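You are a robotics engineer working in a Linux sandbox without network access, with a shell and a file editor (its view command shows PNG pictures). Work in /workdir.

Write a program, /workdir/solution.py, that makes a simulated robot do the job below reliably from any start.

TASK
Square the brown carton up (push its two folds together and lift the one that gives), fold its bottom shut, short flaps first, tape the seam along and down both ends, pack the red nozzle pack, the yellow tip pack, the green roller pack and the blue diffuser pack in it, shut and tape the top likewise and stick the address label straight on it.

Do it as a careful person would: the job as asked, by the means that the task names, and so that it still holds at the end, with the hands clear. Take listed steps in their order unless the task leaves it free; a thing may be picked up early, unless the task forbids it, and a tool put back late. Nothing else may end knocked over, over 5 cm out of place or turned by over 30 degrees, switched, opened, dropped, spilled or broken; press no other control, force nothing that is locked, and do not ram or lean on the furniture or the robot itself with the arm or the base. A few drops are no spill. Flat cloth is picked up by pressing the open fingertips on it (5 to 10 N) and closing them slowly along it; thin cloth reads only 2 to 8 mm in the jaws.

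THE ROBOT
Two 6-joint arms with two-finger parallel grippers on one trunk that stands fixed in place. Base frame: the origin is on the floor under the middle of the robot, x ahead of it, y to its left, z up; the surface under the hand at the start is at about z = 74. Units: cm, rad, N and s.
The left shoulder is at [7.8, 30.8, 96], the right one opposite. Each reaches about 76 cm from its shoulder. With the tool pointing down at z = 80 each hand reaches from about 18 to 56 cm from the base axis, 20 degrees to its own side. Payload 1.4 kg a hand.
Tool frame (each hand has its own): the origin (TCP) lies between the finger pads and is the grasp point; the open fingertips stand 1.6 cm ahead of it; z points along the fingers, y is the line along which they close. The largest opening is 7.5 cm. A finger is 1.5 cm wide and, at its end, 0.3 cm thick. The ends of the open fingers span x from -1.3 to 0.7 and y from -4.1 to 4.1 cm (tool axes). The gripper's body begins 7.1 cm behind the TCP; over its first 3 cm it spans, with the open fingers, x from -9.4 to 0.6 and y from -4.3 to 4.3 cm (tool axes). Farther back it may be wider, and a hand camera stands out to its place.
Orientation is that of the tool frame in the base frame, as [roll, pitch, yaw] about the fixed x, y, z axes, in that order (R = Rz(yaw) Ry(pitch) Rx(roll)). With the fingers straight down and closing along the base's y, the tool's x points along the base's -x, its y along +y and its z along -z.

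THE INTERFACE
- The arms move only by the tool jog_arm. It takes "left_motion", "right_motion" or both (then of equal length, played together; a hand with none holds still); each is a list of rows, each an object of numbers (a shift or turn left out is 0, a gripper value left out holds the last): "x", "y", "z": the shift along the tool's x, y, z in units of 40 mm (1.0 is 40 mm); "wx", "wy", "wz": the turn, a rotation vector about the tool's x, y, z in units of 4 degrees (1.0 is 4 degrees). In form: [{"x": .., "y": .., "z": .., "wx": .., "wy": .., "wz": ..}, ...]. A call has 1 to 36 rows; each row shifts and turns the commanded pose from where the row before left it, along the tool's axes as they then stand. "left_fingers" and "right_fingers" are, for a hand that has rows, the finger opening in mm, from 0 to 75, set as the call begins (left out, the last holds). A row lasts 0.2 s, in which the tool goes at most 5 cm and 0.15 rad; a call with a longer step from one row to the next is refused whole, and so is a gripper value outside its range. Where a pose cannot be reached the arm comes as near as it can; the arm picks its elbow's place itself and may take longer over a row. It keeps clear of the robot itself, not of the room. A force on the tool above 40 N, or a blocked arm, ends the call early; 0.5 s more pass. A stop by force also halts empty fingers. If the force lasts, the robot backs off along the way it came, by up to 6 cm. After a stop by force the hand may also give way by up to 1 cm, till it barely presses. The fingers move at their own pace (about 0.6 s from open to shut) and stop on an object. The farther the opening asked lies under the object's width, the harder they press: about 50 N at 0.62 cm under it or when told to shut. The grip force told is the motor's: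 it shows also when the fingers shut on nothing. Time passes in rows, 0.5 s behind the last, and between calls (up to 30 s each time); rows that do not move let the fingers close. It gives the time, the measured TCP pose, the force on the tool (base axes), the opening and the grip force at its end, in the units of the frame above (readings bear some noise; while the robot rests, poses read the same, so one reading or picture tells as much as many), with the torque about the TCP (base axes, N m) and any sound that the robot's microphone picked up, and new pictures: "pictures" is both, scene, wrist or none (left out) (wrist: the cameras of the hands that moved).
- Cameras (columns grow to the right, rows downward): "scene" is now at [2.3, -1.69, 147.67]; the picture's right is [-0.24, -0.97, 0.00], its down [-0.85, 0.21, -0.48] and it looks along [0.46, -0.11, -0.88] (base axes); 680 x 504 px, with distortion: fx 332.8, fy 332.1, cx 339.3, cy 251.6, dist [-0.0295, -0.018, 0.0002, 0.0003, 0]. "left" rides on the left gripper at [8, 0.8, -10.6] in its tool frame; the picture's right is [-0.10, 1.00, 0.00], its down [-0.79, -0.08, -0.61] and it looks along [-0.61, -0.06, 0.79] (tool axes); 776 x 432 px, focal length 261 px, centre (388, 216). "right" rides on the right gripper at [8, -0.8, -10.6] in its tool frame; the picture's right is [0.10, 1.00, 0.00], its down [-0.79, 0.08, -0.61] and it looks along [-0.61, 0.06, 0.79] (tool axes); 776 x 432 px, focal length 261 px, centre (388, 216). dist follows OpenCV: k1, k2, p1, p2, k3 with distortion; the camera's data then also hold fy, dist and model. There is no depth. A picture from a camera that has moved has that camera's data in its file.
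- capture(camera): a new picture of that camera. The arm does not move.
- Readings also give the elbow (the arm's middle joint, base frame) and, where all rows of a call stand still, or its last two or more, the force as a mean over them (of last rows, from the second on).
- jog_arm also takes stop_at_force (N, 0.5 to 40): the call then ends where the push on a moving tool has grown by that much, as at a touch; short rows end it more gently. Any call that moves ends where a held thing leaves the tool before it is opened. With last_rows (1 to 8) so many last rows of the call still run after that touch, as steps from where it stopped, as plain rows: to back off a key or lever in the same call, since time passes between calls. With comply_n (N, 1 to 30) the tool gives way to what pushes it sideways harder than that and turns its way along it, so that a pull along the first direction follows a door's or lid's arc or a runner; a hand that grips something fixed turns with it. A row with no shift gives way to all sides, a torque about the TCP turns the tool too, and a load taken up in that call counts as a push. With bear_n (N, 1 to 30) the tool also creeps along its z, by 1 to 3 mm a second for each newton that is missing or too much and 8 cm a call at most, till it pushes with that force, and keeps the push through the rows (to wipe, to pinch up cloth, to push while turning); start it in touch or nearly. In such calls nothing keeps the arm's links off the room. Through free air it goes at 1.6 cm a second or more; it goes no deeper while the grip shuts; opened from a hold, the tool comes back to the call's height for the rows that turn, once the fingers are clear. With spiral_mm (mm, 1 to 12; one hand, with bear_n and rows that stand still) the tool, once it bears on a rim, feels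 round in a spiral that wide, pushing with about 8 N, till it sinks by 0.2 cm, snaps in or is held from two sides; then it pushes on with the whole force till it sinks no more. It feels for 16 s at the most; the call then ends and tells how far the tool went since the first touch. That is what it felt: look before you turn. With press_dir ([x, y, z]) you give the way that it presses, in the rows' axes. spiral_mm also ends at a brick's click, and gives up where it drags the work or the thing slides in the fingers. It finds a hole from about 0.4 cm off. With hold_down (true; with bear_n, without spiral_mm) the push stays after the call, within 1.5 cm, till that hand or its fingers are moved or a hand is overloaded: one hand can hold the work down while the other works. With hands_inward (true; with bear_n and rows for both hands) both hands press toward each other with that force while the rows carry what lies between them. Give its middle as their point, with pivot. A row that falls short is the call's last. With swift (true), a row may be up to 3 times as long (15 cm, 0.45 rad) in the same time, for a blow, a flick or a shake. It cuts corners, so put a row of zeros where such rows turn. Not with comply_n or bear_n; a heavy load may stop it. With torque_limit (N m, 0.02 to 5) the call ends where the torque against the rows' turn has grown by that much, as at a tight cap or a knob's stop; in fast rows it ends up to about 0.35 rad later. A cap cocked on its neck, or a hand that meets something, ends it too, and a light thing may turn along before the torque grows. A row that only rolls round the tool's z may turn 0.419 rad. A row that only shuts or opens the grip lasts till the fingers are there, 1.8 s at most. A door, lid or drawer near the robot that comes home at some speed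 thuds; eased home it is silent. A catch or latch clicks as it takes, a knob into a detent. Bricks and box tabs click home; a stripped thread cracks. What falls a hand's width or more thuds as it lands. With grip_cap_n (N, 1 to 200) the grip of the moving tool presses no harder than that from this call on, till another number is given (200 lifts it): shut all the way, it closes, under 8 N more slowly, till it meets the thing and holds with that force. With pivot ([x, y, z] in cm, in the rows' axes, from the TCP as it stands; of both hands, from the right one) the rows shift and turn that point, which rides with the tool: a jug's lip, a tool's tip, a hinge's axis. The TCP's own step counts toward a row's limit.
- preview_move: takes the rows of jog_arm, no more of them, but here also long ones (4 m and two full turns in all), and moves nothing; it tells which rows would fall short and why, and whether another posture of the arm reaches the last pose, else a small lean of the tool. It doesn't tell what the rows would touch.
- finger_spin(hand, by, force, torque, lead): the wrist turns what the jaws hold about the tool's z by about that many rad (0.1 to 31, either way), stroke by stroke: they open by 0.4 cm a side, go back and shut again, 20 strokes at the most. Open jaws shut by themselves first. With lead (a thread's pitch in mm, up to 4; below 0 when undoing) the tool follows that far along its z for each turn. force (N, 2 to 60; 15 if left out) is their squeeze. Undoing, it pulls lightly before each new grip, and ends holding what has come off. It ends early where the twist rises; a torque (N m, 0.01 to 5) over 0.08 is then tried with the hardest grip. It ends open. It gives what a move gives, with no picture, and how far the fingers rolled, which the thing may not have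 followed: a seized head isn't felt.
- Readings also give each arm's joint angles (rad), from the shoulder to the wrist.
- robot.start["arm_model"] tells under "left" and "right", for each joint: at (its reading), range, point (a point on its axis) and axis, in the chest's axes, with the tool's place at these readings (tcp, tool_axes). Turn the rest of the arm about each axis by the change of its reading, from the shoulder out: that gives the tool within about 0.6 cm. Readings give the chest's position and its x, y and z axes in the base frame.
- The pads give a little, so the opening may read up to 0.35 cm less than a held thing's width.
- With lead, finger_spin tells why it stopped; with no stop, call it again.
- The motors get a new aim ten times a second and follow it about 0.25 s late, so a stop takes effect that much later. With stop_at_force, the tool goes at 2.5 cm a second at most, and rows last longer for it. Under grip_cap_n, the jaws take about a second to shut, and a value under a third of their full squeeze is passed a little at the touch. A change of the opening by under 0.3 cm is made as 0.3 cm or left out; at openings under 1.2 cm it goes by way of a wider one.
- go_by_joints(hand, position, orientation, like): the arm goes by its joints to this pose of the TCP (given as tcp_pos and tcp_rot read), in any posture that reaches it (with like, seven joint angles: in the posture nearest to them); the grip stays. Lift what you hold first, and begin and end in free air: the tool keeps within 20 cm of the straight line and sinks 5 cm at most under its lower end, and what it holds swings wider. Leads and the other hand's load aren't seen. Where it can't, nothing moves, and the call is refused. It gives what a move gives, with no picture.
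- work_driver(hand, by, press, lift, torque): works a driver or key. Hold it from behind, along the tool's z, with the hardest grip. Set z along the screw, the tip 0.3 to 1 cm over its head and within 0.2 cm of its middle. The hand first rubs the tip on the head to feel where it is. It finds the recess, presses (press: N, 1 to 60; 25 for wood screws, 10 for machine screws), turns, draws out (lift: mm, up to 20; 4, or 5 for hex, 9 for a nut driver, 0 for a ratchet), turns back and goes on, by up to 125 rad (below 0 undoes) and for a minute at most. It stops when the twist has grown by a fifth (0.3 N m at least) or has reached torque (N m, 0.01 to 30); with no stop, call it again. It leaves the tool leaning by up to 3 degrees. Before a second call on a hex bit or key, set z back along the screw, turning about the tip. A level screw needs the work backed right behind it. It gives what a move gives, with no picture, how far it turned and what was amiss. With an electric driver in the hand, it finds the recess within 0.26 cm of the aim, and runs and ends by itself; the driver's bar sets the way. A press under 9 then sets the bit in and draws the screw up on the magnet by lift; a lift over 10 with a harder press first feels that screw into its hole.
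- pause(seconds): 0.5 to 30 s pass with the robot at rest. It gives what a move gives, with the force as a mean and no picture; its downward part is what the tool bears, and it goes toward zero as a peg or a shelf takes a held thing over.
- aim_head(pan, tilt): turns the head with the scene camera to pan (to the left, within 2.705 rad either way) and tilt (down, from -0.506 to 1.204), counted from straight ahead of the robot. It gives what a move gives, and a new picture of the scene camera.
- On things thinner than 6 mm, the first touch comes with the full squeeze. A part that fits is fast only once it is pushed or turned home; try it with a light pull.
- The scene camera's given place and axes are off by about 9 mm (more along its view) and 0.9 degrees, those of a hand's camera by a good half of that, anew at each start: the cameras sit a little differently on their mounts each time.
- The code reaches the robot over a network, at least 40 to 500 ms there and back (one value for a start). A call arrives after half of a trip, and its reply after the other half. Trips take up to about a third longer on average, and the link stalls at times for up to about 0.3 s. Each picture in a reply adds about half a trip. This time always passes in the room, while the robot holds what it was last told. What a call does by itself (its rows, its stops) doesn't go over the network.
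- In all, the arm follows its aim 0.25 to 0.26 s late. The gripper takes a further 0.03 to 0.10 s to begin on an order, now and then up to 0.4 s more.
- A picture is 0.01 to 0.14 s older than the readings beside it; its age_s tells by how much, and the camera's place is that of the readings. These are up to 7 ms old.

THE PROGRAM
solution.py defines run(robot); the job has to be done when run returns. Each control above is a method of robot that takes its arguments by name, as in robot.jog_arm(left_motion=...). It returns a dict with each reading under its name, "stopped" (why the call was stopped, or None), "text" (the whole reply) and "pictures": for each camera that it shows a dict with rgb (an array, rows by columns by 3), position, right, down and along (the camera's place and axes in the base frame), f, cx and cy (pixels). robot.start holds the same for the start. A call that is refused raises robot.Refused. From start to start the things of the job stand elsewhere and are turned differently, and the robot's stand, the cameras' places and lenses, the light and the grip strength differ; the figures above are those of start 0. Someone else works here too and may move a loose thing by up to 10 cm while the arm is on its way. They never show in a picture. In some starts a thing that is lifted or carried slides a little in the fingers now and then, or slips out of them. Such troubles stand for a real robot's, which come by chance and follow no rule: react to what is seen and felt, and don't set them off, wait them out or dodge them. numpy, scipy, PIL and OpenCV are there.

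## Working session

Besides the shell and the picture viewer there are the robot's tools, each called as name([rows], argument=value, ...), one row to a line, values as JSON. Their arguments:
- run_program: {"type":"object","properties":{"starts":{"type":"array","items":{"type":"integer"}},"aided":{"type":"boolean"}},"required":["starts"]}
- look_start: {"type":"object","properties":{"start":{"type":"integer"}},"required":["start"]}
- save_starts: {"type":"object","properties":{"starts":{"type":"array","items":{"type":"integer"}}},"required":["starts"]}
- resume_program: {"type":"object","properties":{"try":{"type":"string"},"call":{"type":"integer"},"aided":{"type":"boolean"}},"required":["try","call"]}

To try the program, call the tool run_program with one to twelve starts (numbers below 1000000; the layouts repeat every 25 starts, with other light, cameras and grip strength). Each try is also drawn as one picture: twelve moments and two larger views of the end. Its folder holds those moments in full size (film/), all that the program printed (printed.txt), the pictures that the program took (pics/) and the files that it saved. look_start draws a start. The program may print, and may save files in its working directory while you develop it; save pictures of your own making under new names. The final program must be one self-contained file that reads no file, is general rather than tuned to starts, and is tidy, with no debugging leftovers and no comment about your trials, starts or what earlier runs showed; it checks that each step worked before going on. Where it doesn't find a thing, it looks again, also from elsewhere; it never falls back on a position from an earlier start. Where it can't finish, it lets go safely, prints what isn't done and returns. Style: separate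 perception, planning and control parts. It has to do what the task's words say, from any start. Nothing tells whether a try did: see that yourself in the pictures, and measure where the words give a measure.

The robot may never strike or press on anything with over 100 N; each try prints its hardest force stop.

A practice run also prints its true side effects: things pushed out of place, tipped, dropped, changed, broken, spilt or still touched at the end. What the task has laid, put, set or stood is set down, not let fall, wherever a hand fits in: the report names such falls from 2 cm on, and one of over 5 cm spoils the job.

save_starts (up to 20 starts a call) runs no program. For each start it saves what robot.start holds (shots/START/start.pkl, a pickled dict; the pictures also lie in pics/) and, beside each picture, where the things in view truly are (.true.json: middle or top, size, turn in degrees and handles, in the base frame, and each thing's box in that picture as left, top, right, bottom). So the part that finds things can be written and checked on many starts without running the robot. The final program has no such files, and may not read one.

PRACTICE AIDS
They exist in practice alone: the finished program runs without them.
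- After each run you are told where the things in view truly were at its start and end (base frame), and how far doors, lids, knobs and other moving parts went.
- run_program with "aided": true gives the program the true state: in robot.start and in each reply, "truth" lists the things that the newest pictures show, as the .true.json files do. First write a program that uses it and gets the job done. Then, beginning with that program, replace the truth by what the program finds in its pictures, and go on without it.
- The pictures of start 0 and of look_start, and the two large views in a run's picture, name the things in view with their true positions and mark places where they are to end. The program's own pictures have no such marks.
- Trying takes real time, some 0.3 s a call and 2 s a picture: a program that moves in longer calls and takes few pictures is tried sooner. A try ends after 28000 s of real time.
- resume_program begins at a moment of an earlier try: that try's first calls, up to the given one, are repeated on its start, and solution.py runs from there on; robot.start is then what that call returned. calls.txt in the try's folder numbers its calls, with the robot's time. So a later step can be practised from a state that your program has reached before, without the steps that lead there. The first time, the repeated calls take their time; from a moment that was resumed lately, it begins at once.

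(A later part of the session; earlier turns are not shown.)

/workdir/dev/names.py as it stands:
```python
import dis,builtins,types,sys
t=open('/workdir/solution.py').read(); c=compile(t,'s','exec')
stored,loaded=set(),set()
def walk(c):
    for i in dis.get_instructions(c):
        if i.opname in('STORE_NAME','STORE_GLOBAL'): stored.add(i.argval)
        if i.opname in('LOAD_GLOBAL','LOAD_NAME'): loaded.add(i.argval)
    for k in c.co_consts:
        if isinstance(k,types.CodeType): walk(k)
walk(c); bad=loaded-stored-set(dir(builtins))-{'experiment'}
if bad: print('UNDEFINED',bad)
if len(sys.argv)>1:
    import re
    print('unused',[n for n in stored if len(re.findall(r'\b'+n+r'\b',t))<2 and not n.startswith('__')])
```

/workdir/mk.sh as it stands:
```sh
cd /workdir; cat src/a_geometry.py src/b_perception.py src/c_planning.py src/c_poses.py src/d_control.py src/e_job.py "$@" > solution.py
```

```bash
cd /workdir; for r in runs/115_start* runs/116_start*; do echo "== $r $(grep 'ARM left' $r/trace.txt | cut -c13-60) $(grep 'ARM right' $r/trace.txt | cut -c14-60)"; grep "move<open_out\|move<bend_over" $r/trace.txt | sed -n '2,6p' | sed 's/move<open_out<square_up//; s/move<bend_over<open_out<square_up/B/' | cut -c1-170; done 2>&1 | grep -v "^#[0-9]* [0-9]* B R" | head -130
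```

```text
== runs/115_start13  [ 0.5  0.3  0.6 -0.1  3.3  2.8] [ 0.  -0.3  0.5  [-0.2  0.   0.2  2.7 -0.3 -4.5] [ 1.3  0.4 -0.
#62 124  L[45.3 -0. 75.7] F[-5 6 3] g0.0 R[41.7 -39.1 75.3] F[-1 -5 2] g0.6
#63 127  L[45.2 -0.1 75.7] F[1 7 7] g0.0 R[41.2 -38.7 78.1] F[0 -10 -1] g0.5 | C=[44.9 -11.8 74.9],-96,t4
#64 130  L[45.1 -0.1 75.5] F[0 10 6] g0.0 R[40.3 -36.2 83.1] F[2 -13 0] g0.6 | C=[44.5 -11.8 74.2],-98,t0 | th=34
#65 137 B L[45.3 4.8 75.1] F[1 -1 -2] g0.0 R[43.8 -13.5 85.8] F[0 -2 4] g0.6 | C=[44.6 -11.7 74.2],-95,t0 | th=135
== runs/115_start14  [-0.1  0.4  0.1  2.2  1.2 -1.3] [ 0.9 -0.3 -0.1  [-0.2 -0.1  0.1  2.4 -1.9  3.4] [ 1.1 -0.6 -0.
#91 210  L[43.7 0.3 75.5] F[-3 5 2] g0.0 R[42.5 -38.9 75.8] F[1 -7 0] g0.6
#92 214  L[43.6 0.2 75.4] F[1 8 8] g0.0 R[42.3 -38.5 78.5] F[-3 -8 1] g0.5
#93 217  L[43.5 0.1 75.3] F[1 10 8] g0.0 R[41.4 -36.1 83.5] F[-1 -9 2] g0.6 | th=34
#94 224 B L[43.4 5. 74.7] F[0 -1 -1] g0.0 R[43.3 -13.3 86.3] F[-1 0 5] g0.6 | th=135
== runs/115_start17  [-0.2  0.3  0.   3.6 -0.  -3.2] [ 1.6  0.  -0.2  [-0.2  0.1 -0.1  5.8  0.8 -2.8] [ 2.5  0.5 -0.
#124 275  L[43.2 1. 75.5] F[-1 3 3] g0.0 R[43.5 -38.3 75.6] F[1 -7 0] g0.6
#125 279  L[43.2 0.9 75.4] F[0 7 7] g0.0 R[43.1 -38. 78.2] F[0 -8 0] g0.6 | C=[44. -10.9 74.9],-91,t4
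#126 281  L[43.1 0.8 75.3] F[-1 11 7] g0.0 R[42.5 -35.8 83.1] F[0 -10 1] g0.6 | C=[43.8 -11. 74.2],-92,t0 | th=32
#127 289 B L[42.9 5.7 74.8] F[-1 -1 -1] g0.0 R[43.6 -12.7 86.2] F[0 -1 5] g0.6 | C=[43.7 -10.8 74.2],-88,t0 | th=135
== runs/115_start19  [ 0.4  0.2 -0.3 -1.5  1.4  0.6] [-0.9 -0.1  0.   [-0.   0.2  0.3 -2.4 -3.  -2.4] [-0.9 -0.8  0.
#93 201  L[41.7 2. 75.8] F[-2 3 2] g0.0 R[44.1 -37.3 75.5] F[0 -5 1] g0.6
#94 205  L[41.6 2. 75.6] F[-1 8 9] g0.0 R[44. -36.9 78.3] F[2 -9 0] g0.6 | C=[43.6 -9.8 74.8],-88,t4
#95 207  L[41.6 1.9 75.6] F[-1 12 6] g0.0 R[43.1 -34.7 83.2] F[-1 -10 4] g0.6 | C=[43.3 -9.8 74.2],-89,t0 | th=33
#96 214 B L[41.2 6.9 75.3] F[0 0 0] g0.0 R[42.7 -11.7 86.1] F[-1 -2 5] g0.6 | C=[43.4 -9.7 74.2],-86,t0 | th=135
== runs/115_start2  [-0.6  0.4  0.   3.9 -2.2  1.7] [ 1.7  0.5 -0.4  [ 0.4  0.2 -0.1 -1.   4.4  3.9] [-0.3  1.   0.
#92 199  L[43.7 0.4 75.5] F[-2 2 3] g0.0 R[42.7 -38.5 75.7] F[1 -4 1] g0.6
#93 203  L[43.6 0.4 75.3] F[0 6 8] g0.0 R[42.4 -38. 78.5] F[-3 -6 1] g0.5 | C=[43.8 -11.2 74.8],-93,t3
#94 205  L[43.7 0.4 75.2] F[0 10 6] g0.0 R[41.7 -35.6 83.4] F[-1 -10 4] g0.6 | C=[43.5 -11.1 74.2],-94,t0 | th=34
#95 212 B L[43.4 5.3 74.9] F[1 0 -2] g0.0 R[43.5 -12.8 86. ] F[0 -1 3] g0.6 | C=[43.3 -11. 74.2],-91,t0 | th=135
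== runs/115_start20  [-0.6  0.1 -0.3 -5.  -0.4 -1.3] [-2.1 -0.   0.1  [0.1 0.1 0.2 0.5 1.  1.8] [0.6 0.3 0.2] [-0.1 
#92 192  L[43.5 3.1 75.6] F[-5 5 3] g0.0 R[43.8 -36.2 75.7] F[0 -4 1] g0.6 | C=[44.2 -8.9 74.2],-91,t0
#93 196  L[43.4 3.1 75.5] F[0 7 8] g0.0 R[43.7 -35.8 78.3] F[-1 -8 0] g0.6 | C=[44.2 -8.8 74.8],-91,t3
#94 198  L[43.3 3.1 75.6] F[0 10 6] g0.0 R[43. -33.6 83.2] F[0 -8 2] g0.6 | C=[43.9 -8.9 74.2],-92,t0 | th=33
#95 205 B L[43.2 7.9 75.1] F[1 0 -1] g0.0 R[43.8 -10.4 86.1] F[0 -1 4] g0.6 | C=[43.7 -8.7 74.2],-89,t0 | th=135
== runs/115_start24  [-0.1  0.1  0.3 -5.2 -0.7  0.4] [-2.   0.4  0.4  [-0.4 -0.2  0.6  0.2 -0.1 -0.7] [ 0.7  0.1 -0.
#92 226  L[43.5 8.6 75.6] F[-3 4 3] g0.0 R[43.5 -31. 75.3] F[-1 -6 2] g0.6 | C=[44.1 -3.4 74.2],-91,t0
#93 230  L[43.4 8.6 75.6] F[-3 7 8] g0.0 R[43.3 -30.6 78. ] F[2 -9 -1] g0.6 | C=[44. -3.4 74.8],-91,t3
#94 233  L[43.3 8.5 75.5] F[0 10 5] g0.0 R[42.2 -28.5 82.7] F[0 -9 2] g0.6 | C=[43.7 -3.5 74.2],-93,t0 | th=32
#95 240 B L[43.2 13.4 75.2] F[0 0 -1] g0.0 R[43.7 -5.3 85.9] F[-2 -1 4] g0.6 | C=[43.6 -3.3 74.2],-90,t0 | th=135
== runs/115_start9  [ 0.1  0.2 -0.1 -4.   0.5  1.9] [-1.7  0.2  0.1  [-0.2 -0.1  0.2 -1.6 -1.5  3.4] [-0.3 -0.6  0.
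#118 321  L[44. -7.6 76. ] F[-3 4 2] g0.0 R[42.7 -47.2 75.8] F[1 -6 0] g0.6
#119 325  L[43.9 -7.6 76. ] F[0 8 10] g0.0 R[42.7 -46.8 78.3] F[0 -9 0] g0.5 | C=[44.4 -19.7 74.9],-93,t4
#120 328  L[43.8 -7.6 76. ] F[-1 12 10] g0.0 R[42.5 -46.1 82.3] F[-1 -13 0] g0.5 | C=[44.3 -19.6 76.1],-94,t10
#121 330  L[43.8 -7.7 76.1] F[2 15 11] g0.0 R[42.6 -45.9 82.9] F[1 -19 3] g0.5
#122 332  L[43.8 -7.8 76. ] F[1 18 9] g0.0 R[42.5 -43.3 84.7] F[0 -17 10] g0.6 | C=[44.3 -19.8 74.2],-94,t0 | th=41
== runs/116_start100  [-0.3  0.4  0.2 -0.2 -1.   3. ] [-0.   0.4  0.2  [-0.1  0.2  0.2  1.5 -0.4 -0.8] [ 0.9 -0.1 -0.
#90 227  L[43.7 1. 75.7] F[-2 4 2] g0.0 R[43.2 -38.3 75.2] F[0 -6 2] g0.6
#91 231  L[43.6 1. 75.6] F[1 6 9] g0.0 R[43. -37.8 77.8] F[0 -9 0] g0.5 | C=[44.4 -10.8 74.8],-92,t3
#92 234  L[43.5 0.9 75.5] F[0 10 7] g0.0 R[42.1 -35.5 82.9] F[0 -9 2] g0.6 | C=[44.1 -10.8 74.2],-94,t0 | th=34
#93 242 B L[43.4 5.9 75.1] F[0 -1 -1] g0.0 R[43.8 -12.6 85.7] F[0 -1 4] g0.6 | C=[44. -10.7 74.2],-90,t0 | th=135
== runs/116_start101  [-0.7  0.5 -0.   1.6 -1.8  3.2] [ 0.7  0.5 -0.1  [-0.1  0.  -0.1 -3.4 -0.8 -1.7] [-1.3 -0.2  0.
#73 146  L[43.8 1. 75.6] F[-2 4 0] g0.0 R[42.8 -38.2 75.7] F[1 -7 -1] g0.6
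#74 149  L[43.7 1. 75.4] F[0 8 7] g0.0 R[42.6 -37.8 78.3] F[2 -10 -1] g0.6 | C=[44.3 -10.6 74.8],-93,t3
#75 152  L[43.7 0.9 75.4] F[0 9 4] g0.0 R[42. -35.7 83.2] F[1 -12 2] g0.6 | C=[44.1 -10.7 74.2],-94,t0 | th=32
#76 158 B L[43.6 5.7 75. ] F[0 0 -1] g0.0 R[43.7 -12.5 86.3] F[-2 -1 2] g0.6 | th=135
== runs/116_start103  [0.1 0.1 0.2 0.7 1.3 2.1] [0.2 0.1 0. ] [-0.3    [ 0.2  0.2 -0.1  2.4  1.9 -5.7] [ 0.8  0.7 -0.
#94 211  L[43.7 -0.4 75.7] F[-1 3 2] g0.0 R[44.1 -39.7 75.6] F[3 -6 0] g0.6
#95 215  L[43.7 -0.4 75.6] F[0 8 8] g0.0 R[43.8 -39.3 78.4] F[-3 -6 0] g0.5
#96 218  L[43.6 -0.5 75.5] F[-1 11 6] g0.0 R[43.1 -37.1 83.3] F[0 -10 2] g0.6 | th=33
#97 225 B L[43.4 4.3 75.1] F[2 0 -2] g0.0 R[44.1 -14.1 86.2] F[-4 -1 4] g0.6 | th=135
== runs/116_start104  [ 0.4  0.  -0.1  3.4  3.9  2.6] [ 1.3 -0.5 -0.2  [-0.4 -0.3  0.2 -0.9 -1.7 -1.3] [-0.  -0.5  0.
#82 204  L[40.1 9.7 75.6] F[-2 3 3] g0.0 R[49.2 -28.8 75.8] F[0 -6 2] g0.6
#83 208  L[40.1 9.7 75.5] F[0 6 8] g0.0 R[48.9 -28.4 78.3] F[0 -8 0] g0.6
#84 211  L[40. 10. 75.4] F[0 3 3] g0.0 R[48.4 -27.5 82.7] F[0 -1 0] g0.6 STOPPED stopped in row 10 (left hand): the force on the tool passed its limit at 40 N (the readin
#85 212 anchor<
#86 214 anchor<
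== runs/116_start105  [-0.3  0.4  0.3  0.8  0.   3.3] [0.7 0.3 0.1] [  [-0.  -0.1  0.4 -0.8 -0.2 -4.6] [ 0.1  0.4 -0.
#70 144  L[47.8 2.6 75.3] F[0 2 1] g0.0 R[37.2 -35.3 75.3] F[-4 -7 4] g0.6
#71 148  L[47.6 2.6 75.3] F[1 8 6] g0.0 R[37.1 -34.9 78. ] F[-1 -9 -1] g0.5 | C=[45.3 -9.1 74.9],-106,t4
#72 150  L[47.6 2.4 75.3] F[4 10 6] g0.0 R[36.3 -32.4 83. ] F[-2 -7 1] g0.6 | C=[44.9 -9.1 74.2],-108,t0 | th=34
#73 157 B L[48.7 7.4 75.1] F[-2 0 1] g0.0 R[44.2 -10.5 85.9] F[-2 -2 4] g0.6 | C=[45. -9. 74.2],-104,t0 | th=135
== runs/116_start106  [ 0.3  0.2  0.   0.6  1.7 -1.9] [ 0.1 -0.3 -0.   [-0.2  0.   0.1 -0.3 -0.7  1.1] [-0.  -0.2 -0.
#90 184  L[43.6 0.2 75.6] F[-1 4 1] g0.0 R[43.7 -39.1 75.3] F[0 -5 3] g0.6
#91 188  L[43.5 0.1 75.5] F[-1 9 8] g0.0 R[43.6 -38.7 78. ] F[1 -8 0] g0.5 | C=[44.5 -11.7 74.8],-91,t3
#92 191  L[43.5 0.1 75.4] F[0 12 7] g0.0 R[42.7 -36.5 82.9] F[-2 -6 4] g0.6 | C=[44.2 -11.7 74.2],-93,t0 | th=33
#93 198 B L[43.3 5. 75. ] F[1 0 -2] g0.0 R[43.9 -13.4 85.8] F[0 -1 4] g0.6 | C=[44.2 -11.6 74.2],-89,t0 | th=135
== runs/116_start107  [-0.  -0.2  0.2  0.  -0.8  0.4] [0.  0.4 0. ] [  [-0.1 -0.1  0.2 -0.5  1.3 -0.4] [-0.1  0.5  0.
#87 182  L[44.9 -5.8 75.8] F[-3 4 2] g0.0 R[44.5 -45. 76. ] F[-1 -4 2] g0.6
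#88 187  L[44.8 -5.9 75.7] F[3 5 7] g0.0 R[44.4 -44.6 78.6] F[0 -9 0] g0.6 | C=[45.5 -17.6 74.8],-91,t3
#89 189  L[44.7 -6. 75.7] F[0 10 5] g0.0 R[43.8 -42.1 83.8] F[2 -13 3] g0.6 | C=[45.2 -17.6 74.2],-93,t0 | th=35
#90 196 B L[44.4 -1. 75. ] F[0 0 -1] g0.0 R[44.4 -19.6 86.4] F[-1 -2 5] g0.6 | th=135 | lT=5
== runs/116_start108  [-0.3  0.2 -0.   1.5 -0.9 -0.7] [ 0.7  0.  -0.1  [-0.2 -0.   0.2  3.3 -0.4  0.4] [ 1.7 -0.3 -0.
#81 171  L[44.3 2.2 75.7] F[-2 3 2] g0.0 R[43.4 -37.2 75.6] F[0 -6 2] g0.6
#82 174  L[44.3 2.1 75.6] F[0 8 8] g0.0 R[43. -36.8 78.1] F[-1 -8 0] g0.6 | C=[44.7 -9.5 74.8],-92,t3
#83 177  L[44.3 2.1 75.5] F[-3 10 6] g0.0 R[42.1 -34.6 83.1] F[1 -11 3] g0.6 | C=[44.4 -9.6 74.2],-94,t0 | th=32
#84 184 B L[44.3 7.1 75.1] F[1 0 -2] g0.0 R[44.1 -11.5 86.3] F[0 -3 5] g0.6 | C=[44.5 -9.4 74.2],-91,t0 | th=135
== runs/116_start110  [-0.1  0.6 -0.3 -3.1 -0.1  1.2] [-1.6  0.2  0.1  [-0.1  0.1 -0.1  1.2 -0.6  2.4] [ 0.5 -0.3  0.
#91 224  L[38.2 10.4 75.4] F[-3 6 4] g0.0 R[45.9 -28.2 75.6] F[1 -7 2] g0.6
#92 228  L[38.1 10.4 75.4] F[-2 9 9] g0.0 R[45.6 -27.9 78.2] F[3 -8 0] g0.6
#93 230  L[38.2 10.3 75.4] F[-2 10 7] g0.0 R[44.4 -26. 83.1] F[1 -10 3] g0.6 | th=32
#94 237 B L[36.7 15. 75. ] F[-1 -1 2] g0.0 R[41. -4.2 86.6] F[-2 -8 9] g0.6 | th=135 | lT=12 | bT=-7
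== runs/116_start111  [-0.3  0.3  0.1  1.4 -0.9 -4.2] [ 0.5 -0.2 -0.   [ 0.1 -0.   0.5 -2.1  1.4  2.1] [-0.7  0.2  0.
#97 231  L[41. 0.7 75.5] F[-2 4 2] g0.0 R[40.6 -38.4 75.9] F[1 -6 0] g0.6 | C=[41.5 -11. 74.2],-91,t0
#98 235  L[40.9 0.7 75.4] F[1 8 8] g0.0 R[40.4 -38. 78.7] F[1 -9 -2] g0.6 | C=[41.5 -11. 74.8],-92,t4
#99 238  L[40.9 0.6 75.3] F[0 8 6] g0.0 R[39.4 -35.6 83.9] F[1 -12 1] g0.6 | C=[41.1 -11. 74.2],-93,t0 | th=35
#100 245 B L[40.8 5.6 75. ] F[2 -2 -4] g0.0 R[40.8 -12.8 86.4] F[1 -2 5] g0.6 | C=[41. -10.9 74.2],-90,t0 | th=135
== runs/116_start116  [0.2 0.1 0.1 0.3 0.9 1.5] [ 0.1  0.1 -0. ] [-0.  [ 0.1  0.3  0.4  1.5  0.2 -3.5] [0.9 0.4 0.4] 
#101 255  L[46.7 3.9 75.6] F[-2 3 1] g0.0 R[46.1 -35.2 75.8] F[0 -4 2] g0.6
#102 259  L[46.5 3.8 75.5] F[0 7 8] g0.0 R[45.7 -34.8 78.3] F[1 -9 -1] g0.6
#103 262  L[46.5 3.7 75.5] F[0 9 6] g0.0 R[45.1 -32.5 83.5] F[0 -10 3] g0.6 | th=34
#104 269 B L[46.3 8.7 75. ] F[2 -2 -4] g0.0 R[46.4 -9.6 86.3] F[0 -1 5] g0.6 | th=135
== runs/116_start9  [ 0.1  0.2 -0.1 -4.   0.4  1.9] [-1.7  0.2  0.1  [-0.1 -0.   0.2 -1.5 -1.4  3.5] [-0.2 -0.5  0.
#110 299  L[44.1 -7.6 75.7] F[-6 6 4] g0.0 R[42.9 -47.1 75.8] F[1 -8 0] g0.6
#111 304  L[43.9 -7.5 75.6] F[-5 10 9] g0.0 R[42.9 -46.7 78.5] F[2 -10 -2] g0.5 | C=[44.5 -19.7 74.8],-93,t3
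#112 307  L[43.9 -7.6 75.5] F[-2 10 7] g0.0 R[42.6 -44.1 83.8] F[4 -12 2] g0.6 | C=[44.4 -19.7 74.2],-94,t0 | th=35
#113 314 B L[43.9 -2.7 75. ] F[0 0 0] g0.0 R[43.8 -21.5 86.1] F[1 0 3] g0.6 | C=[44.1 -19.5 74.2],-91,t0 | th=135
```

```bash
cd /workdir; ls runs/116_start104/film; cat mkdev.py | head -60; ls dev/x*.py | tail -3; cat $(ls -t dev/x*.py | head -1)
```

```text
00_0s.png
01_70s.png
02_191s.png
03_318s.png
04_427s.png
05_498s.png
06_569s.png
07_620s.png
08_661s.png
09_667s.png
10_673s.png
11_679s.png
#!/usr/bin/env python3
# mkdev.py [stop_after] [run step|cNN|nNN] [extras]
import sys,glob,pickle,base64,subprocess
subprocess.run(['sh','/workdir/mk.sh','dev/wrap.py']+sys.argv[4:])
t=open('/workdir/solution.py').read()
if len(sys.argv)>1 and sys.argv[1]!='-': t=t.replace('STOP_AFTER = None','STOP_AFTER = '+sys.argv[1])
if len(sys.argv)>3 and sys.argv[2]!='-':
    d=glob.glob(f'/workdir/runs/{sys.argv[2]}*')[0]; S=pickle.load(open(d+'/states.pkl','rb')); key=sys.argv[3]
    if key[0]=='n':
        n=int(key[1:]); L={e[0]:e for e in pickle.load(open(d+'/log.pkl','rb'))}
        s=list(max((s for s in S.values() if s[1]<=n),key=lambda s:s[1])); s[1]=n
        k=max(k for k in L if k<=n and 'left_tcp_pos' in L[k][3]); s[3]={a:b for a,b in L[k][3].items() if a!='truth'}
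        aim=L[min(n+1,max(L))][4]
        s[2][1]['arms'][1]['aim']=('@dict',{h:('@nt','Pose',[('@np',v.tolist(),v.shape) for v in a]) for h,a in aim.items()})
        s[2][1]['eyes'][1]['head']=None
    else: s=S[int(key) if key.isdigit() else key]
    t=t.replace('RESUME = None','RESUME = '+repr(base64.b64encode(pickle.dumps(tuple(s),2)).decode())); print('resume',d,'call',s[1])
open('/workdir/solution.py','w').write(t); compile(t,'solution.py','exec')
subprocess.run(['python3','/workdir/dev/names.py'])
dev/x_anchor.py
dev/x_blk.py
dev/xt.py
def experiment(job, proxy):
    arms, bench = job.arms, job.bench
    job.look_round()
    rnd = np.random.default_rng(1)
    middle = flat_block(bench.carton).centre
    for side in SIDES:
        got = []
        for _ in range(4000):
            R = pointing(rnd.uniform(0, 65), rnd.uniform(-180, 180), rnd.uniform(-100, 100))
            cam = middle - R @ vec(-0.3, 0, 0.954) * rnd.uniform(26, 38)
            pose = Pose(cam - R @ vec(8, 0, -10.6), R)
            if pose.p[2] > TABLE + 7 and fitness(side, [pose], hand_balls(side, 0.0), [*bench.blocks(), *ROBOT_BLOCKS]) > 0.1:
                got.append(pose)
        qs = np.array([solve_joints(side, p)[0] for p in got])
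        chosen = [0]
        while len(chosen) < 12:
            chosen.append(int(np.argmax(np.min(np.linalg.norm(qs[:, None] - qs[chosen][None], axis=2), axis=1))))
        order = [chosen.pop(0)]
        while chosen:
            k = min(chosen, key=lambda k: norm(qs[k] - qs[order[-1]])); chosen.remove(k); order.append(k)
        for k in order:
            try:
                arms.travel({side: got[k]}, bench.blocks())
                arms.settle({side: got[k]})
                job.eyes.hand(side)
            except Trouble as t:
                print(t)
        job.park()
    job.see_carton()
```

```bash
cd /workdir && wc -l src/*.py && cat mk.sh && grep -n "def " src/b_perception.py
```

```text
   352 src/a_geometry.py
   546 src/b_perception.py
   133 src/c_planning.py
   650 src/c_poses.py
   189 src/d_control.py
   847 src/e_job.py
  2717 total
cd /workdir; cat src/a_geometry.py src/b_perception.py src/c_planning.py src/c_poses.py src/d_control.py src/e_job.py "$@" > solution.py
18:    def __init__(self, picture, mount=np.zeros(6), hiding=()):
32:    def project(self, points):
41:    def rays(self, pixels):
46:    def at_height(self, pixels, z):
50:    def sample(self, image, points):
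56:    def from_above(self, image, z):
60:    def tones(self):
73:    def coloured(self, colour):
81:    def evidence(self, *colours):
86:    def patches(self, mask, z, least, most):
98:def fit_outline(view, evidence, shape, guesses, steps, margin=4.0):
111:    def outline(values):
118:    def held(values):
134:def calibrate_head(pictures):
151:    def spread(values):
154:    def misses(mount):
164:def hand_view(picture, read, true, mount):
171:def flat_rim(carton):
179:def trace_rim(view, warmth, points, outward, reach):
198:def calibrate_arm(side, shots, carton):
208:    def views(values):
211:    def misses(values):
214:    def costs(values):
226:def find_table(view):
238:def find_leaflet(view, table):
258:def cylinder(middle, radius, half):
263:def flat_shape(values):
267:def tube_shape(values):
274:def lying_shape(values):
278:def standing_shape(top):
280:    def shape(values):
291:def pack_shape(size):
295:def label_shape(values):
300:def gun_shape(values):
306:def search(view, evidence, shape, middles, yaws, more=(), more_steps=()):
318:def card_middles(view, table):
323:def find_flat_carton(view, table):
330:    def slot(y):
339:def filled_in(mask):
347:def pack_evidence(view, name):
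357:def find_pack(view, name, table, taken=(), fallen=False):
370:def shows_inside(view, name, box):
375:def find_gun(view, table):
380:def label_evidence(view):
385:def find_label(view, table):
399:def tube_form(lean):
405:def standing_form(top, folded=0):
412:def shut_form(top):
416:def trusted(fit):
420:def find_carton(view, table, form, near):
429:    def fitted(place, *choices):
441:def find_pack_below(view, name, near):
453:def find_roller(view, gun):
458:    def shape(values):
466:def find_roller_end(view, box, place):
476:def flap_lightness(view, box, top, flap):
482:def find_flap_gap(view, box, hinge):
492:def top_face(view, solid):
502:def taped_share(view, box, top):
507:    def redder(points, beside):
517:def find_stuck_label(view, box):
519:    def shape(values):
530:    def __init__(self):
534:    def solid(self):
537:    def fixtures(self, *without):
540:    def blocks(self, *without):
```

```bash
cd /workdir && sed -n 1,420p src/e_job.py
```

```text
class Roller:
    """Leads the roller of the gun in the right hand round the box; places are in the box's frame."""

    def __init__(self, arms, box):
        self.arms, self.box = arms, box
        self.roller, self.drift = GUN_ROLLER.copy(), np.zeros(3)

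    def gun(self):
        p, R = self.arms.pose("right")
        R = R @ GUN_GRASP.R.T
        return Pose(p + R @ (self.roller - GUN_ROLLER - GUN_GRASP.p), R)

    def place(self):
        return self.box.R.T @ (spot(self.gun(), *GUN_ROLLER) - self.box.p)

    def correct(self, offset):
        """Takes note that the roller truly lies that far from where it was thought to be."""
        self.roller = self.roller + self.gun().R.T @ self.box.R @ offset

    def go(self, along, height, lean, force=(0.0, 0.0), learn=(0.6, 0.0, 0.0)):
        goal = vec(0.0, along, height)
        self.arms.move({"right": taping_pose(self.box, goal + self.drift, lean, self.roller, force)}, step=0.7, turn=4.0)
        self.drift = np.clip(self.drift + vec(*learn) * (goal - self.place()), -3.0, 3.0)


class Job:
    """The steps of the job. Each starts from what is seen, checks its outcome and may be tried again."""

    def __init__(self, robot):
        self.arms = Arms(robot)
        self.eyes = Eyes(robot, self.arms)
        self.bench = Bench()
        self.station = self.gun_home = self.gun_rest = self.held = None
        self.squeeze, self.unfolded, self.fallen, self.taping_places = LIGHT_SQUEEZE, [], [], {}

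    # --- Looking, and getting over trouble ---

    def park(self, *sides):
        self.arms.travel({side: PARKED[side] for side in sides or SIDES}, self.bench.blocks())

    def look_round(self):
        self.park()
        self.eyes.calibrate()
        bench, view = self.bench, self.eyes.scene()
        bench.table = find_table(view)
        bench.leaflet = [solid for solid in [find_leaflet(view, bench.table)] if solid]
        self.see_things()
        expect(len(bench.packs) == len(PACKS), "not all packs are found")
        found = self.eyes.find({"carton": lambda view: find_flat_carton(view, bench.table)})
        bench.carton = on_table(*expect(found, "the flat carton is not found")["carton"])
        self.gun_home = bench.gun
        for side in SIDES:
            self.attempt(self.measure_arm, side)

    def measure_arm(self, side):
        """Finds how far an arm truly stands from its readings, by looking at the flat carton from several postures."""
        carton, shots = self.bench.carton, []
        for pose in expect(plan_views(side, carton, self.bench.blocks()), "a hand cannot look at the carton"):
            self.arms.travel({side: pose}, self.bench.blocks(), keep=4.5)
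            shots.append(self.eyes.shot(side))
        self.park()
        self.see_carton()
        expect(alike(carton, self.bench.carton, 0.7, 2.0), "the carton has moved")
        fit = calibrate_arm(side, shots, between(carton, self.bench.carton, 0.5))
        expect(fit.misfit < 0.3 and fit.seen > 0.25, "a hand's camera does not show the carton as it should")
        self.arms.allow_for(side, fit.values[:9])
        self.eyes.mounts[side] = fit.values[9:]

    def see_things(self):
        """Finds the gun, the label and the loose packs; what the carton hides keeps its place. The hands are parked."""
        bench = self.bench
        found = self.eyes.find({"gun": lambda view: find_gun(view, bench.table), "label": lambda view: find_label(view, bench.table)})
        bench.gun = on_table(*found["gun"]) if "gun" in found else expect(bench.gun, "the tape gun is not found")
        bench.label = on_table(*found["label"]) if "label" in found else expect(bench.label, "the label is not found")
        taken = gun_blocks(bench.gun) + ([bench.solid()] if bench.form is not FLAT else [])
        bench.packs.update(self.eyes.find({name: functools.partial(find_pack, name=name, table=bench.table, taken=taken, fallen=name in self.fallen)
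                                           for name in bench.loose}))

    def see_carton(self, form=None, near=None):
        """Finds the carton in a form. Returns the further values of that form."""
        bench = self.bench
        bench.form, bench.carton = form or bench.form, near or bench.carton
        found = self.eyes.find({"carton": lambda view: find_carton(view, bench.table, bench.form, bench.carton)})
        values = expect(found, "the carton is not seen as it should be")["carton"]
        bench.carton = on_table(*values[:3])
        return values[3:]

    def approach(self, goals, fingers=None):
        """Brings the hands up to the carton, and makes sure that it has stayed where it was."""
        before = self.bench.carton
        expect(min(reach_margin(side, goal) for side, goal in goals.items()) > -0.05, "the carton is out of reach")
        self.arms.travel(goals, self.bench.blocks(), keep=2.0)
        self.arms.settle(goals, fingers)
        self.see_carton()
        expect(alike(before, self.bench.carton, 1.5, 6.0), "the carton has moved")
        self.bench.carton = before

    def free_hands(self, tries=3):
        """Takes the pressure off, backs out of the carton, sets down what is held and parks the hands."""
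        arms = self.arms
        try:
            if self.gun_rest and arms.opening("right") < 1.5 or self.held and arms.opening(self.held[0]) < 2.0:
                self.fallen += [self.held[1]] if self.held else []
                self.gun_rest = self.held = None
                arms.load = {side: np.zeros((0, 4)) for side in SIDES}
            arms.move({"left": arms.pose("left"), "right": carrying(arms.pose("right")) if self.gun_rest else arms.pose("right")})
            for side in [side for side in SIDES if not len(arms.load[side])]:
                if 0.6 < arms.opening(side) < 6.5:
                    arms.grip(side, arms.opening(side) + 1.0)
                if clearance(np.r_[arms.point(side), 0.0][None], [self.bench.solid()]) < 0:
                    arms.move({side: shifted(arms.aim[side], 1.5 * UP - 7.0 * arms.aim[side].R[:, 2])}, step=1.5)
                elif arms.opening(side) > 6.5 and arms.point(side)[2] < TABLE + 5.0:
                    arms.move({side: shifted(arms.aim[side], UP * HOVER)}, step=1.5)
            if self.gun_rest:
                self.park("left")
                self.put_gun()
            if self.held:
                self.put_pack(self.held[-1])
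            self.park()
        except Trouble:
            if tries == 1:
                raise
            self.free_hands(tries - 1)

    def attempt(self, step, *arguments, tries=4):
        """Runs a step; after trouble the hands come away and everything is looked at afresh for another try."""
        for left in range(tries, 0, -1):
            try:
                return step(*arguments)
            except Trouble:
                if left == 1:
                    raise
            self.free_hands()
            self.see_things()
            self.see_carton()

    # --- Loose things on the table ---

    def drag(self, frames, presses, force):
        """Drags a flat thing along its frames and a little beyond, for what the fingertips lag; they are over it."""
        arms = self.arms
        frames = frames + [between(frames[0], frames[-1], 1 + 1.0 / max(norm(frames[-1].p - frames[0].p), 4.0))]

        def hands(frame, before, offsets):
            poses = {}
            for side, press in presses.items():
                way = spot(frame, *press.point) - spot(before, *press.point)
                poses[side] = press_pose(side, shifted(frame, offsets[side]), press, 0.0, force * (0.35 * way / (norm(way) + 0.1) - UP))
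            return poses

        arms.move(hands(frames[0], frames[0], dict.fromkeys(presses, np.zeros(3))))
        felt = {side: arms.point(side, finger_edge(-press.camera)) - spot(frames[0], *press.point) for side, press in presses.items()}
        arms.move(together([hands(frame, before, felt) for before, frame in zip(frames, frames[1:])]), step=1.3)
        arms.move({side: [arms.pose(side), shifted(arms.pose(side), UP * 4.0)] for side in presses}, step=1.5)

    def see_pack_below(self, side, name):
        pack = self.bench.packs[name]
        fit = find_pack_below(self.eyes.hand(side), name, pack)
        seen = on_table(*fit.values)
        if trusted(fit) and not alike(seen, pack, 2.5, 20.0):
            self.bench.packs[name] = Pack(*seen, pack.size)
        expect(fit.misfit < 0.3 and alike(seen, pack, 2.5, 20.0), f"the {name} pack has moved")
        return seen

    def lay_packs_flat(self):
        """Tips over the packs that have landed on end."""
        bench = self.bench
        for name in [name for name, pack in bench.packs.items() if pack.size[2] > 5.0]:
            plan = plan_tipping(bench.packs[name], bench.blocks(name), bench.table)
            if plan:
                side, (start, end) = plan
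                self.arms.travel({other(side): PARKED[other(side)], side: start}, bench.blocks(), keep=1.5)
                self.arms.settle({side: start})
                self.arms.move({side: [self.arms.lagging(side, pose) for pose in (end, shifted(end, UP * 4.0))]}, step=0.6)
                self.park()
                self.see_things()

    def take_pack(self, side, name, pick):
        arms, bench = self.arms, self.bench
        pack = bench.packs[name]
        hover = HOVER + pack.size[2] - PACKS[name][2]
        over = pick_pose(pack, pick, hover)
        arms.travel({other(side): PARKED[other(side)], side: over}, bench.blocks())
        arms.settle({side: over}, {side: FULL_OPENING})
        seen = self.see_pack_below(side, name)
        arms.move({side: [arms.lagging(side, pick_pose(seen, pick, height)) for height in (hover - 0.5, 0.0)]}, step=1.2)
        if arms.pose(side).p[2] > TABLE + GRIP_HEIGHT + 0.5:
            arms.move({side: shifted(arms.aim[side], UP * (TABLE + GRIP_HEIGHT - arms.pose(side).p[2]))})
        if arms.pose(side).p[2] < TABLE + GRIP_HEIGHT + 1.0:
            arms.grip(side, 0.0, 20.0)
        if not 2.2 < arms.opening(side) < 6.6:
            arms.let_go(side, FULL_OPENING)
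            arms.move({side: shifted(arms.aim[side], UP * (HOVER + 1.0))}, step=1.5)
            raise Trouble(f"the {name} pack is not in the jaws")
        pick, (length, width, _) = pick._replace(skew=0), pack.size
        hand, body = pick_pose(pack, pick), [spot(pack, end * (length - width) / 2, 0, width / 2) for end in (-1, 1)]
        arms.load[side] = np.array([np.r_[hand.R.T @ (point - hand.p), width / 2] for point in body])
        self.held = side, name, pick, bench.packs.pop(name)
        arms.move({side: shifted(arms.aim[side], UP * HOVER)}, step=1.5)

    def put_pack(self, place):
        arms, bench = self.arms, self.bench
        side, name, pick, _ = self.held
        arms.travel({side: pick_pose(place, pick, HOVER)}, bench.blocks(), keep=1.5)
        arms.move({side: [arms.lagging(side, pick_pose(place, pick, height)) for height in (1.0, -0.5)]})
        bench.packs[name], self.held = place, None
        arms.let_go(side, min(arms.opening(side) + 2.2, FULL_OPENING))
        arms.move({side: shifted(arms.aim[side], UP * (HOVER + 0.5))}, step=1.8)

    def clear_away(self, needed):
        """Moves the packs out of the room that is needed, to where the left hand can take them later."""
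        bench = self.bench
        standing = [box_block(self.station, BOTTOM_UP)]
        self.lay_packs_flat()

        def in_the_way(name):
            pack, earlier = bench.packs[name], list(PACKS)[:list(PACKS).index(name)]
            return (gap_between(pack_block(pack), needed) < -2.0
                    or not plan_pick(name, pack, bench.blocks(name, "carton", *earlier) + standing))

        def moves(names):
            """Ways to set one of them or a neighbour aside, the roomiest first; last, the right hand brings one nearer to the left."""
            beside = [near for near in bench.packs for name in names if 0.0 < norm(bench.packs[near].p - bench.packs[name].p) < 9.5]
            for (side, margin), name in [*itertools.product((("left", 2.8), ("right", 2.8), ("left", 1.3)), names), *itertools.product([("left", 2.8)], beside)]:
                yield side, name, plan_set_aside(side, name, bench.packs[name], bench.blocks(name, "carton"), needed, bench.table, standing, margin)
            for name in names:
                if not plan_pick(name, bench.packs[name], bench.blocks(name, "carton")):
                    yield "right", name, plan_set_aside("right", name, bench.packs[name], bench.blocks(name, "carton"), [bench.solid()], bench.table, [], 2.8)

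        for _ in range(14):
            names = sorted(filter(in_the_way, bench.packs), key=lambda name: norm(bench.packs[name].p - SHOULDER["left"]))
            if not names:
                return
            move = next((move for move in moves(names) if move[2]), None)
            if move:
                side, name, (pick, place) = move
                self.take_pack(side, name, pick)
                self.put_pack(place)
                continue
            pulls = ((name, plan_pull(bench.packs[name], bench.blocks(name, *nudged), bench.table))
                     for nudged in ((), ("carton",)) for name in names[::-1])
            name, (frames, presses) = expect(next((pull for pull in pulls if pull[1]), None), "a pack can be neither taken nor pulled")
            self.pull_pack(name, frames, presses)
        raise Trouble("the packs do not get out of the way")

    def pull_pack(self, name, frames, presses):
        (side, press), = presses.items()
        over = press_pose(side, frames[0], press, 3.0)
        self.arms.travel({other(side): PARKED[other(side)], side: over}, self.bench.blocks(), keep=2.0)
        self.arms.settle({side: over})
        with contextlib.suppress(Trouble):
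            offset = self.see_pack_below(side, name).p - frames[0].p
            frames = [shifted(frame, offset) for frame in frames]
        self.drag(frames, presses, 4.0)
        self.bench.packs[name] = Pack(*frames[-1], self.bench.packs[name].size)
        self.park()
        self.see_things()
        self.see_carton()

    # --- Squaring the carton up ---

    def square_up(self):
        bench = self.bench
        self.station = self.station or expect(plan_station(bench.fixtures(), bench.table), "there is no room to work in")
        for turn in range(8):
            lean = 0.0 if bench.form is FLAT else self.see_tube()
            if lean > 81.0 - turn:
                return
            if lean > 45.0 or self.make_room(0.06 * 1.45 ** turn):
                self.open_out() if bench.form is FLAT else self.bend_again()
        raise Trouble("the carton does not become square")

    def make_room(self, bother):
        """Clears the packs away; then drags the flat carton towards a better place, or tells that it lies well enough."""
        bench = self.bench
        place = plan_squaring_place(bench.carton, self.station, bench.blocks("carton", *PACKS), bench.table, bother)
        stays = expect(place, "there is no room to square the carton") is bench.carton
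        self.clear_away(room_needed(self.station) + [flat_block(frame) for frame in sweep(bench.carton, place)]
                        + [block_on(place, (14.0, 21.0, 10.0), x=-2.0, y=FOLD_BRACED + 9.5)])
        if not stays:
            frames, presses = expect(plan_drag(bench.carton, place, bench.blocks("carton"), bench.table), "the carton cannot be dragged")
            self.approach({side: press_pose(side, frames[0], press, 2.8 + 2 * bench.solid().half[2]) for side, press in presses.items()})
            self.drag(frames, presses, 7.0)
            self.see_carton(near=frames[-1])
        return stays

    def see_tube(self):
        """Finds the carton anywhere between flat and square. Returns the angle of its short walls."""
        lean, = self.see_carton()
        if 15.0 < lean < 150.0:
            self.bench.form = tube_form(lean)
            return lean
        self.see_carton(FLAT)
        return 0.0

    def open_out(self):
        """Pushes the two folds of the flat carton together and lifts the one that gives."""
        arms, carton = self.arms, self.bench.carton
        along = carton.R @ LEFT

        def hands(gap, left_height, right_height):
            return {"left": bracing_pose(carton, spot(carton, -0.5, FOLD_BRACED + gap[0], left_height)),
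                    "right": fork_pose(carton, spot(carton, -0.5, FOLD_GIVING - gap[1], right_height))}

        def tips():
            return arms.point("left", BRACING_TIP), arms.point("right", FORK_TIP)

        def apart():
            return (arms.pose("left").p - arms.pose("right").p) @ along

        self.approach(hands((2.3, 3.0), 2.5, 2.5), {"right": FORK_OPENING})
        arms.move(hands((2.3, 3.0), -1.3, -1.3), step=0.5)
        left_floor, right_floor = (tip[2] - TABLE for tip in tips())
        expect(max(left_floor, right_floor) < 1.6, "a fingertip does not get down to the table")
        arms.move(together([hands((2.3, 3.0), left_floor + 0.4, right_floor + 0.3), hands((-0.2, -0.7), left_floor + 0.2, right_floor + 0.1)]), step=0.7)
        braced, giving = (vec(*tip[:2], TABLE + floor) for tip, floor in zip(tips(), (left_floor, right_floor)))
        flat = apart()
        for steps in (((4, 0.0), (7, 1.5), (10, 3.0)), ((13, 4.0), (15, 5.5), (15, 7.0)), ((19, 7.0),), ((22, 6.0),)):
            arms.move(together([{"left": bracing_pose(carton, braced, 0, -along * 0.7 * force - UP * 7.0),
                                 "right": fork_pose(carton, giving + UP * lift, along * force - UP * (force * lift / 37 if lift else 2.0))}
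                                for force, lift in steps]), step=0.6, turn=2.0)
            if apart() < flat - 2.1:
                break
        self.bench.form = tube_form(40.0)
        expect(apart() < flat - 2.1 and tips()[1][2] > giving[2] + 2.5, "the fold does not give")
        self.bend_over(carton, braced, giving, 40)

    def bend_again(self):
        arms, carton, (lean,) = self.arms, self.bench.carton, self.bench.form.more
        braced, giving = spot(carton, -0.5, FOLD_BRACED + 0.3, 0.3), spot(carton, -0.5, FOLD_GIVING - 0.3, 0.0)
        self.approach({"left": bracing_pose(carton, braced + carton.R @ vec(0, 2.5, 1.5), lean),
                       "right": fork_pose(carton, giving + carton.R @ (fold_arc(lean) - LEFT * 3.5))}, {"right": FORK_OPENING})
        arms.move({"left": bracing_pose(carton, braced, lean), "right": fork_pose(carton, giving + carton.R @ fold_arc(lean))})
        self.bend_over(carton, braced, giving, int(lean))

    def bend_over(self, carton, braced, giving, start):
        """Leads the fold that gives well past square and holds it there, so that the card springs back to square."""
        def hands(angle, radius=SHORT_WALL, effort=1.0):
            point = giving + carton.R @ fold_arc(angle, radius)
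            push = unit(braced - point) * np.interp(angle, (40, 60, 100, 120), (7, 3.5, 2, 0.5)) - UP * np.interp(angle, (100, 120), (0, 2))
            brace = (carton.R @ -LEFT * np.interp(angle, (40, 60), (5, 2)) - UP * 6.0) * (angle < 118)
            return {"left": bracing_pose(carton, braced + UP * 0.4 * (angle >= 118), angle, brace), "right": fork_pose(carton, point, push * effort)}

        self.arms.move(together([hands(angle) for angle in [*range(start, 114, 10), 117, 122, 128, OVERBEND]]), step=1.2, turn=3.0)
        self.bench.form = tube_form(88.0)
        self.arms.pause(20.0)
        back = [hands(angle, radius, 0.0)["right"] for angle, radius in ((120, 15), (105, 15), (95, 15.3), (85, 15.5), (75, 16), (65, 18.5))]
        self.arms.move({"right": back}, step=1.4)

    # --- Moving the box ---

    def carry_tube(self, way):
        arms = self.arms
        self.approach({"right": PARKED["right"], "left": way[0]}, {"left": FULL_OPENING})
        level, entered, lifted, nipped = (arms.lagging("left", pose) for pose in way[1:5])
        arms.move({"left": [level, entered]}, step=1.2)
        arms.move({"left": lifted}, fingers={"left": 2.5})
        try:
            arms.move({"left": nipped}, fingers={"left": 0.0}, wait=3, grip_cap_n=200.0)
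            held = arms.opening("left") > 0.12
            arms.move({"left": way[5:-1] if held else entered}, step=1.2)
        finally:
            arms.grip("left", FULL_OPENING)
        arms.move({"left": way[-1] if held else way[1::-1]}, step=1.6)
        expect(held, "the flap is not in the jaws")

    def true_up(self):
        """Pushes the standing tube's sharp corners together, past square, so that it springs back to square at the station."""
        bench = self.bench
        frames = sweep(bench.carton, self.station)

        def hands(frame, *state):
            return {side: cup_pose(side, frame, *state) for side in SIDES}

        self.approach(hands(frames[0], CUP_STAND_OFF), dict.fromkeys(SIDES, FULL_OPENING))
        self.arms.move(together([hands(frames[0], 1.0)] + [hands(frame, 0.0, CUP_FORCE) for frame in frames]), step=1.0, wait=3)
        self.arms.move(together([hands(frames[-1], 1.0), hands(frames[-1], CUP_STAND_OFF)]), step=1.2)
        self.see_carton(near=frames[-1])

    def squeeze_along(self, frames, holds, easing=()):
        """Leads the box through frames between two fingertips; through the last frames the squeeze eases by factors."""
        arms = self.arms

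        def hands(frame, gap, effort=0.0):
            return {side: squeeze_pose(side, frame, holds[side], gap, self.squeeze * effort) for side in SIDES}

        self.approach(hands(frames[0], STAND_OFF))
        arms.move(together([hands(frames[0], 0.0), hands(frames[0], 0.0, 1.0)]), step=1.1)
        left, right = (arms.point(side, finger_edge(INWARD[side])) for side in SIDES)
        gap = float(np.clip((left - right) @ frames[0].R @ LEFT / 2 - holds["left"].half, -1.0, 1.0))
        efforts = [1.0] * (len(frames) - len(easing)) + list(easing)
        arms.move(together([hands(frame, gap, effort) for frame, effort in zip(frames, efforts)]), step=1.1, turn=3.3)
        arms.move(together([hands(frames[-1], gap), hands(frames[-1], STAND_OFF)]), step=1.2)

    def shift_box(self, goal, distance=2.0, angle=6.0, suits=lambda box: True):
        bench = self.bench
        for _ in range(4):
            if alike(bench.carton, goal, distance, angle) and suits(bench.carton):
                return
            beyond = Pose(goal.p, between(bench.carton, goal, 1.06).R)
            place, *way = expect(plan_shift(bench.carton, beyond, bench.form, bench.blocks("carton")), "the box cannot be shifted")
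            self.squeeze_along(*way)
            self.see_carton(near=place)
        expect(alike(bench.carton, goal, 2 * distance, 2 * angle), "the box does not come to its place")

    def roll_box(self, plan, roll, form, face, behind=0.0):
        """Rolls the box forward by a plan into a form that shows a face on top; its middle ends that far behind the station."""
        bench = self.bench
        way = plan() if alike(bench.carton, self.station, 16.0, 25.0) else None
        if not way:
            self.shift_box(self.station)
            way = expect(plan(), "the box cannot be rolled")
        before = bench.form, bench.carton
        try:
            roll(way)
        except Trouble:
            self.free_hands()
        try:
```

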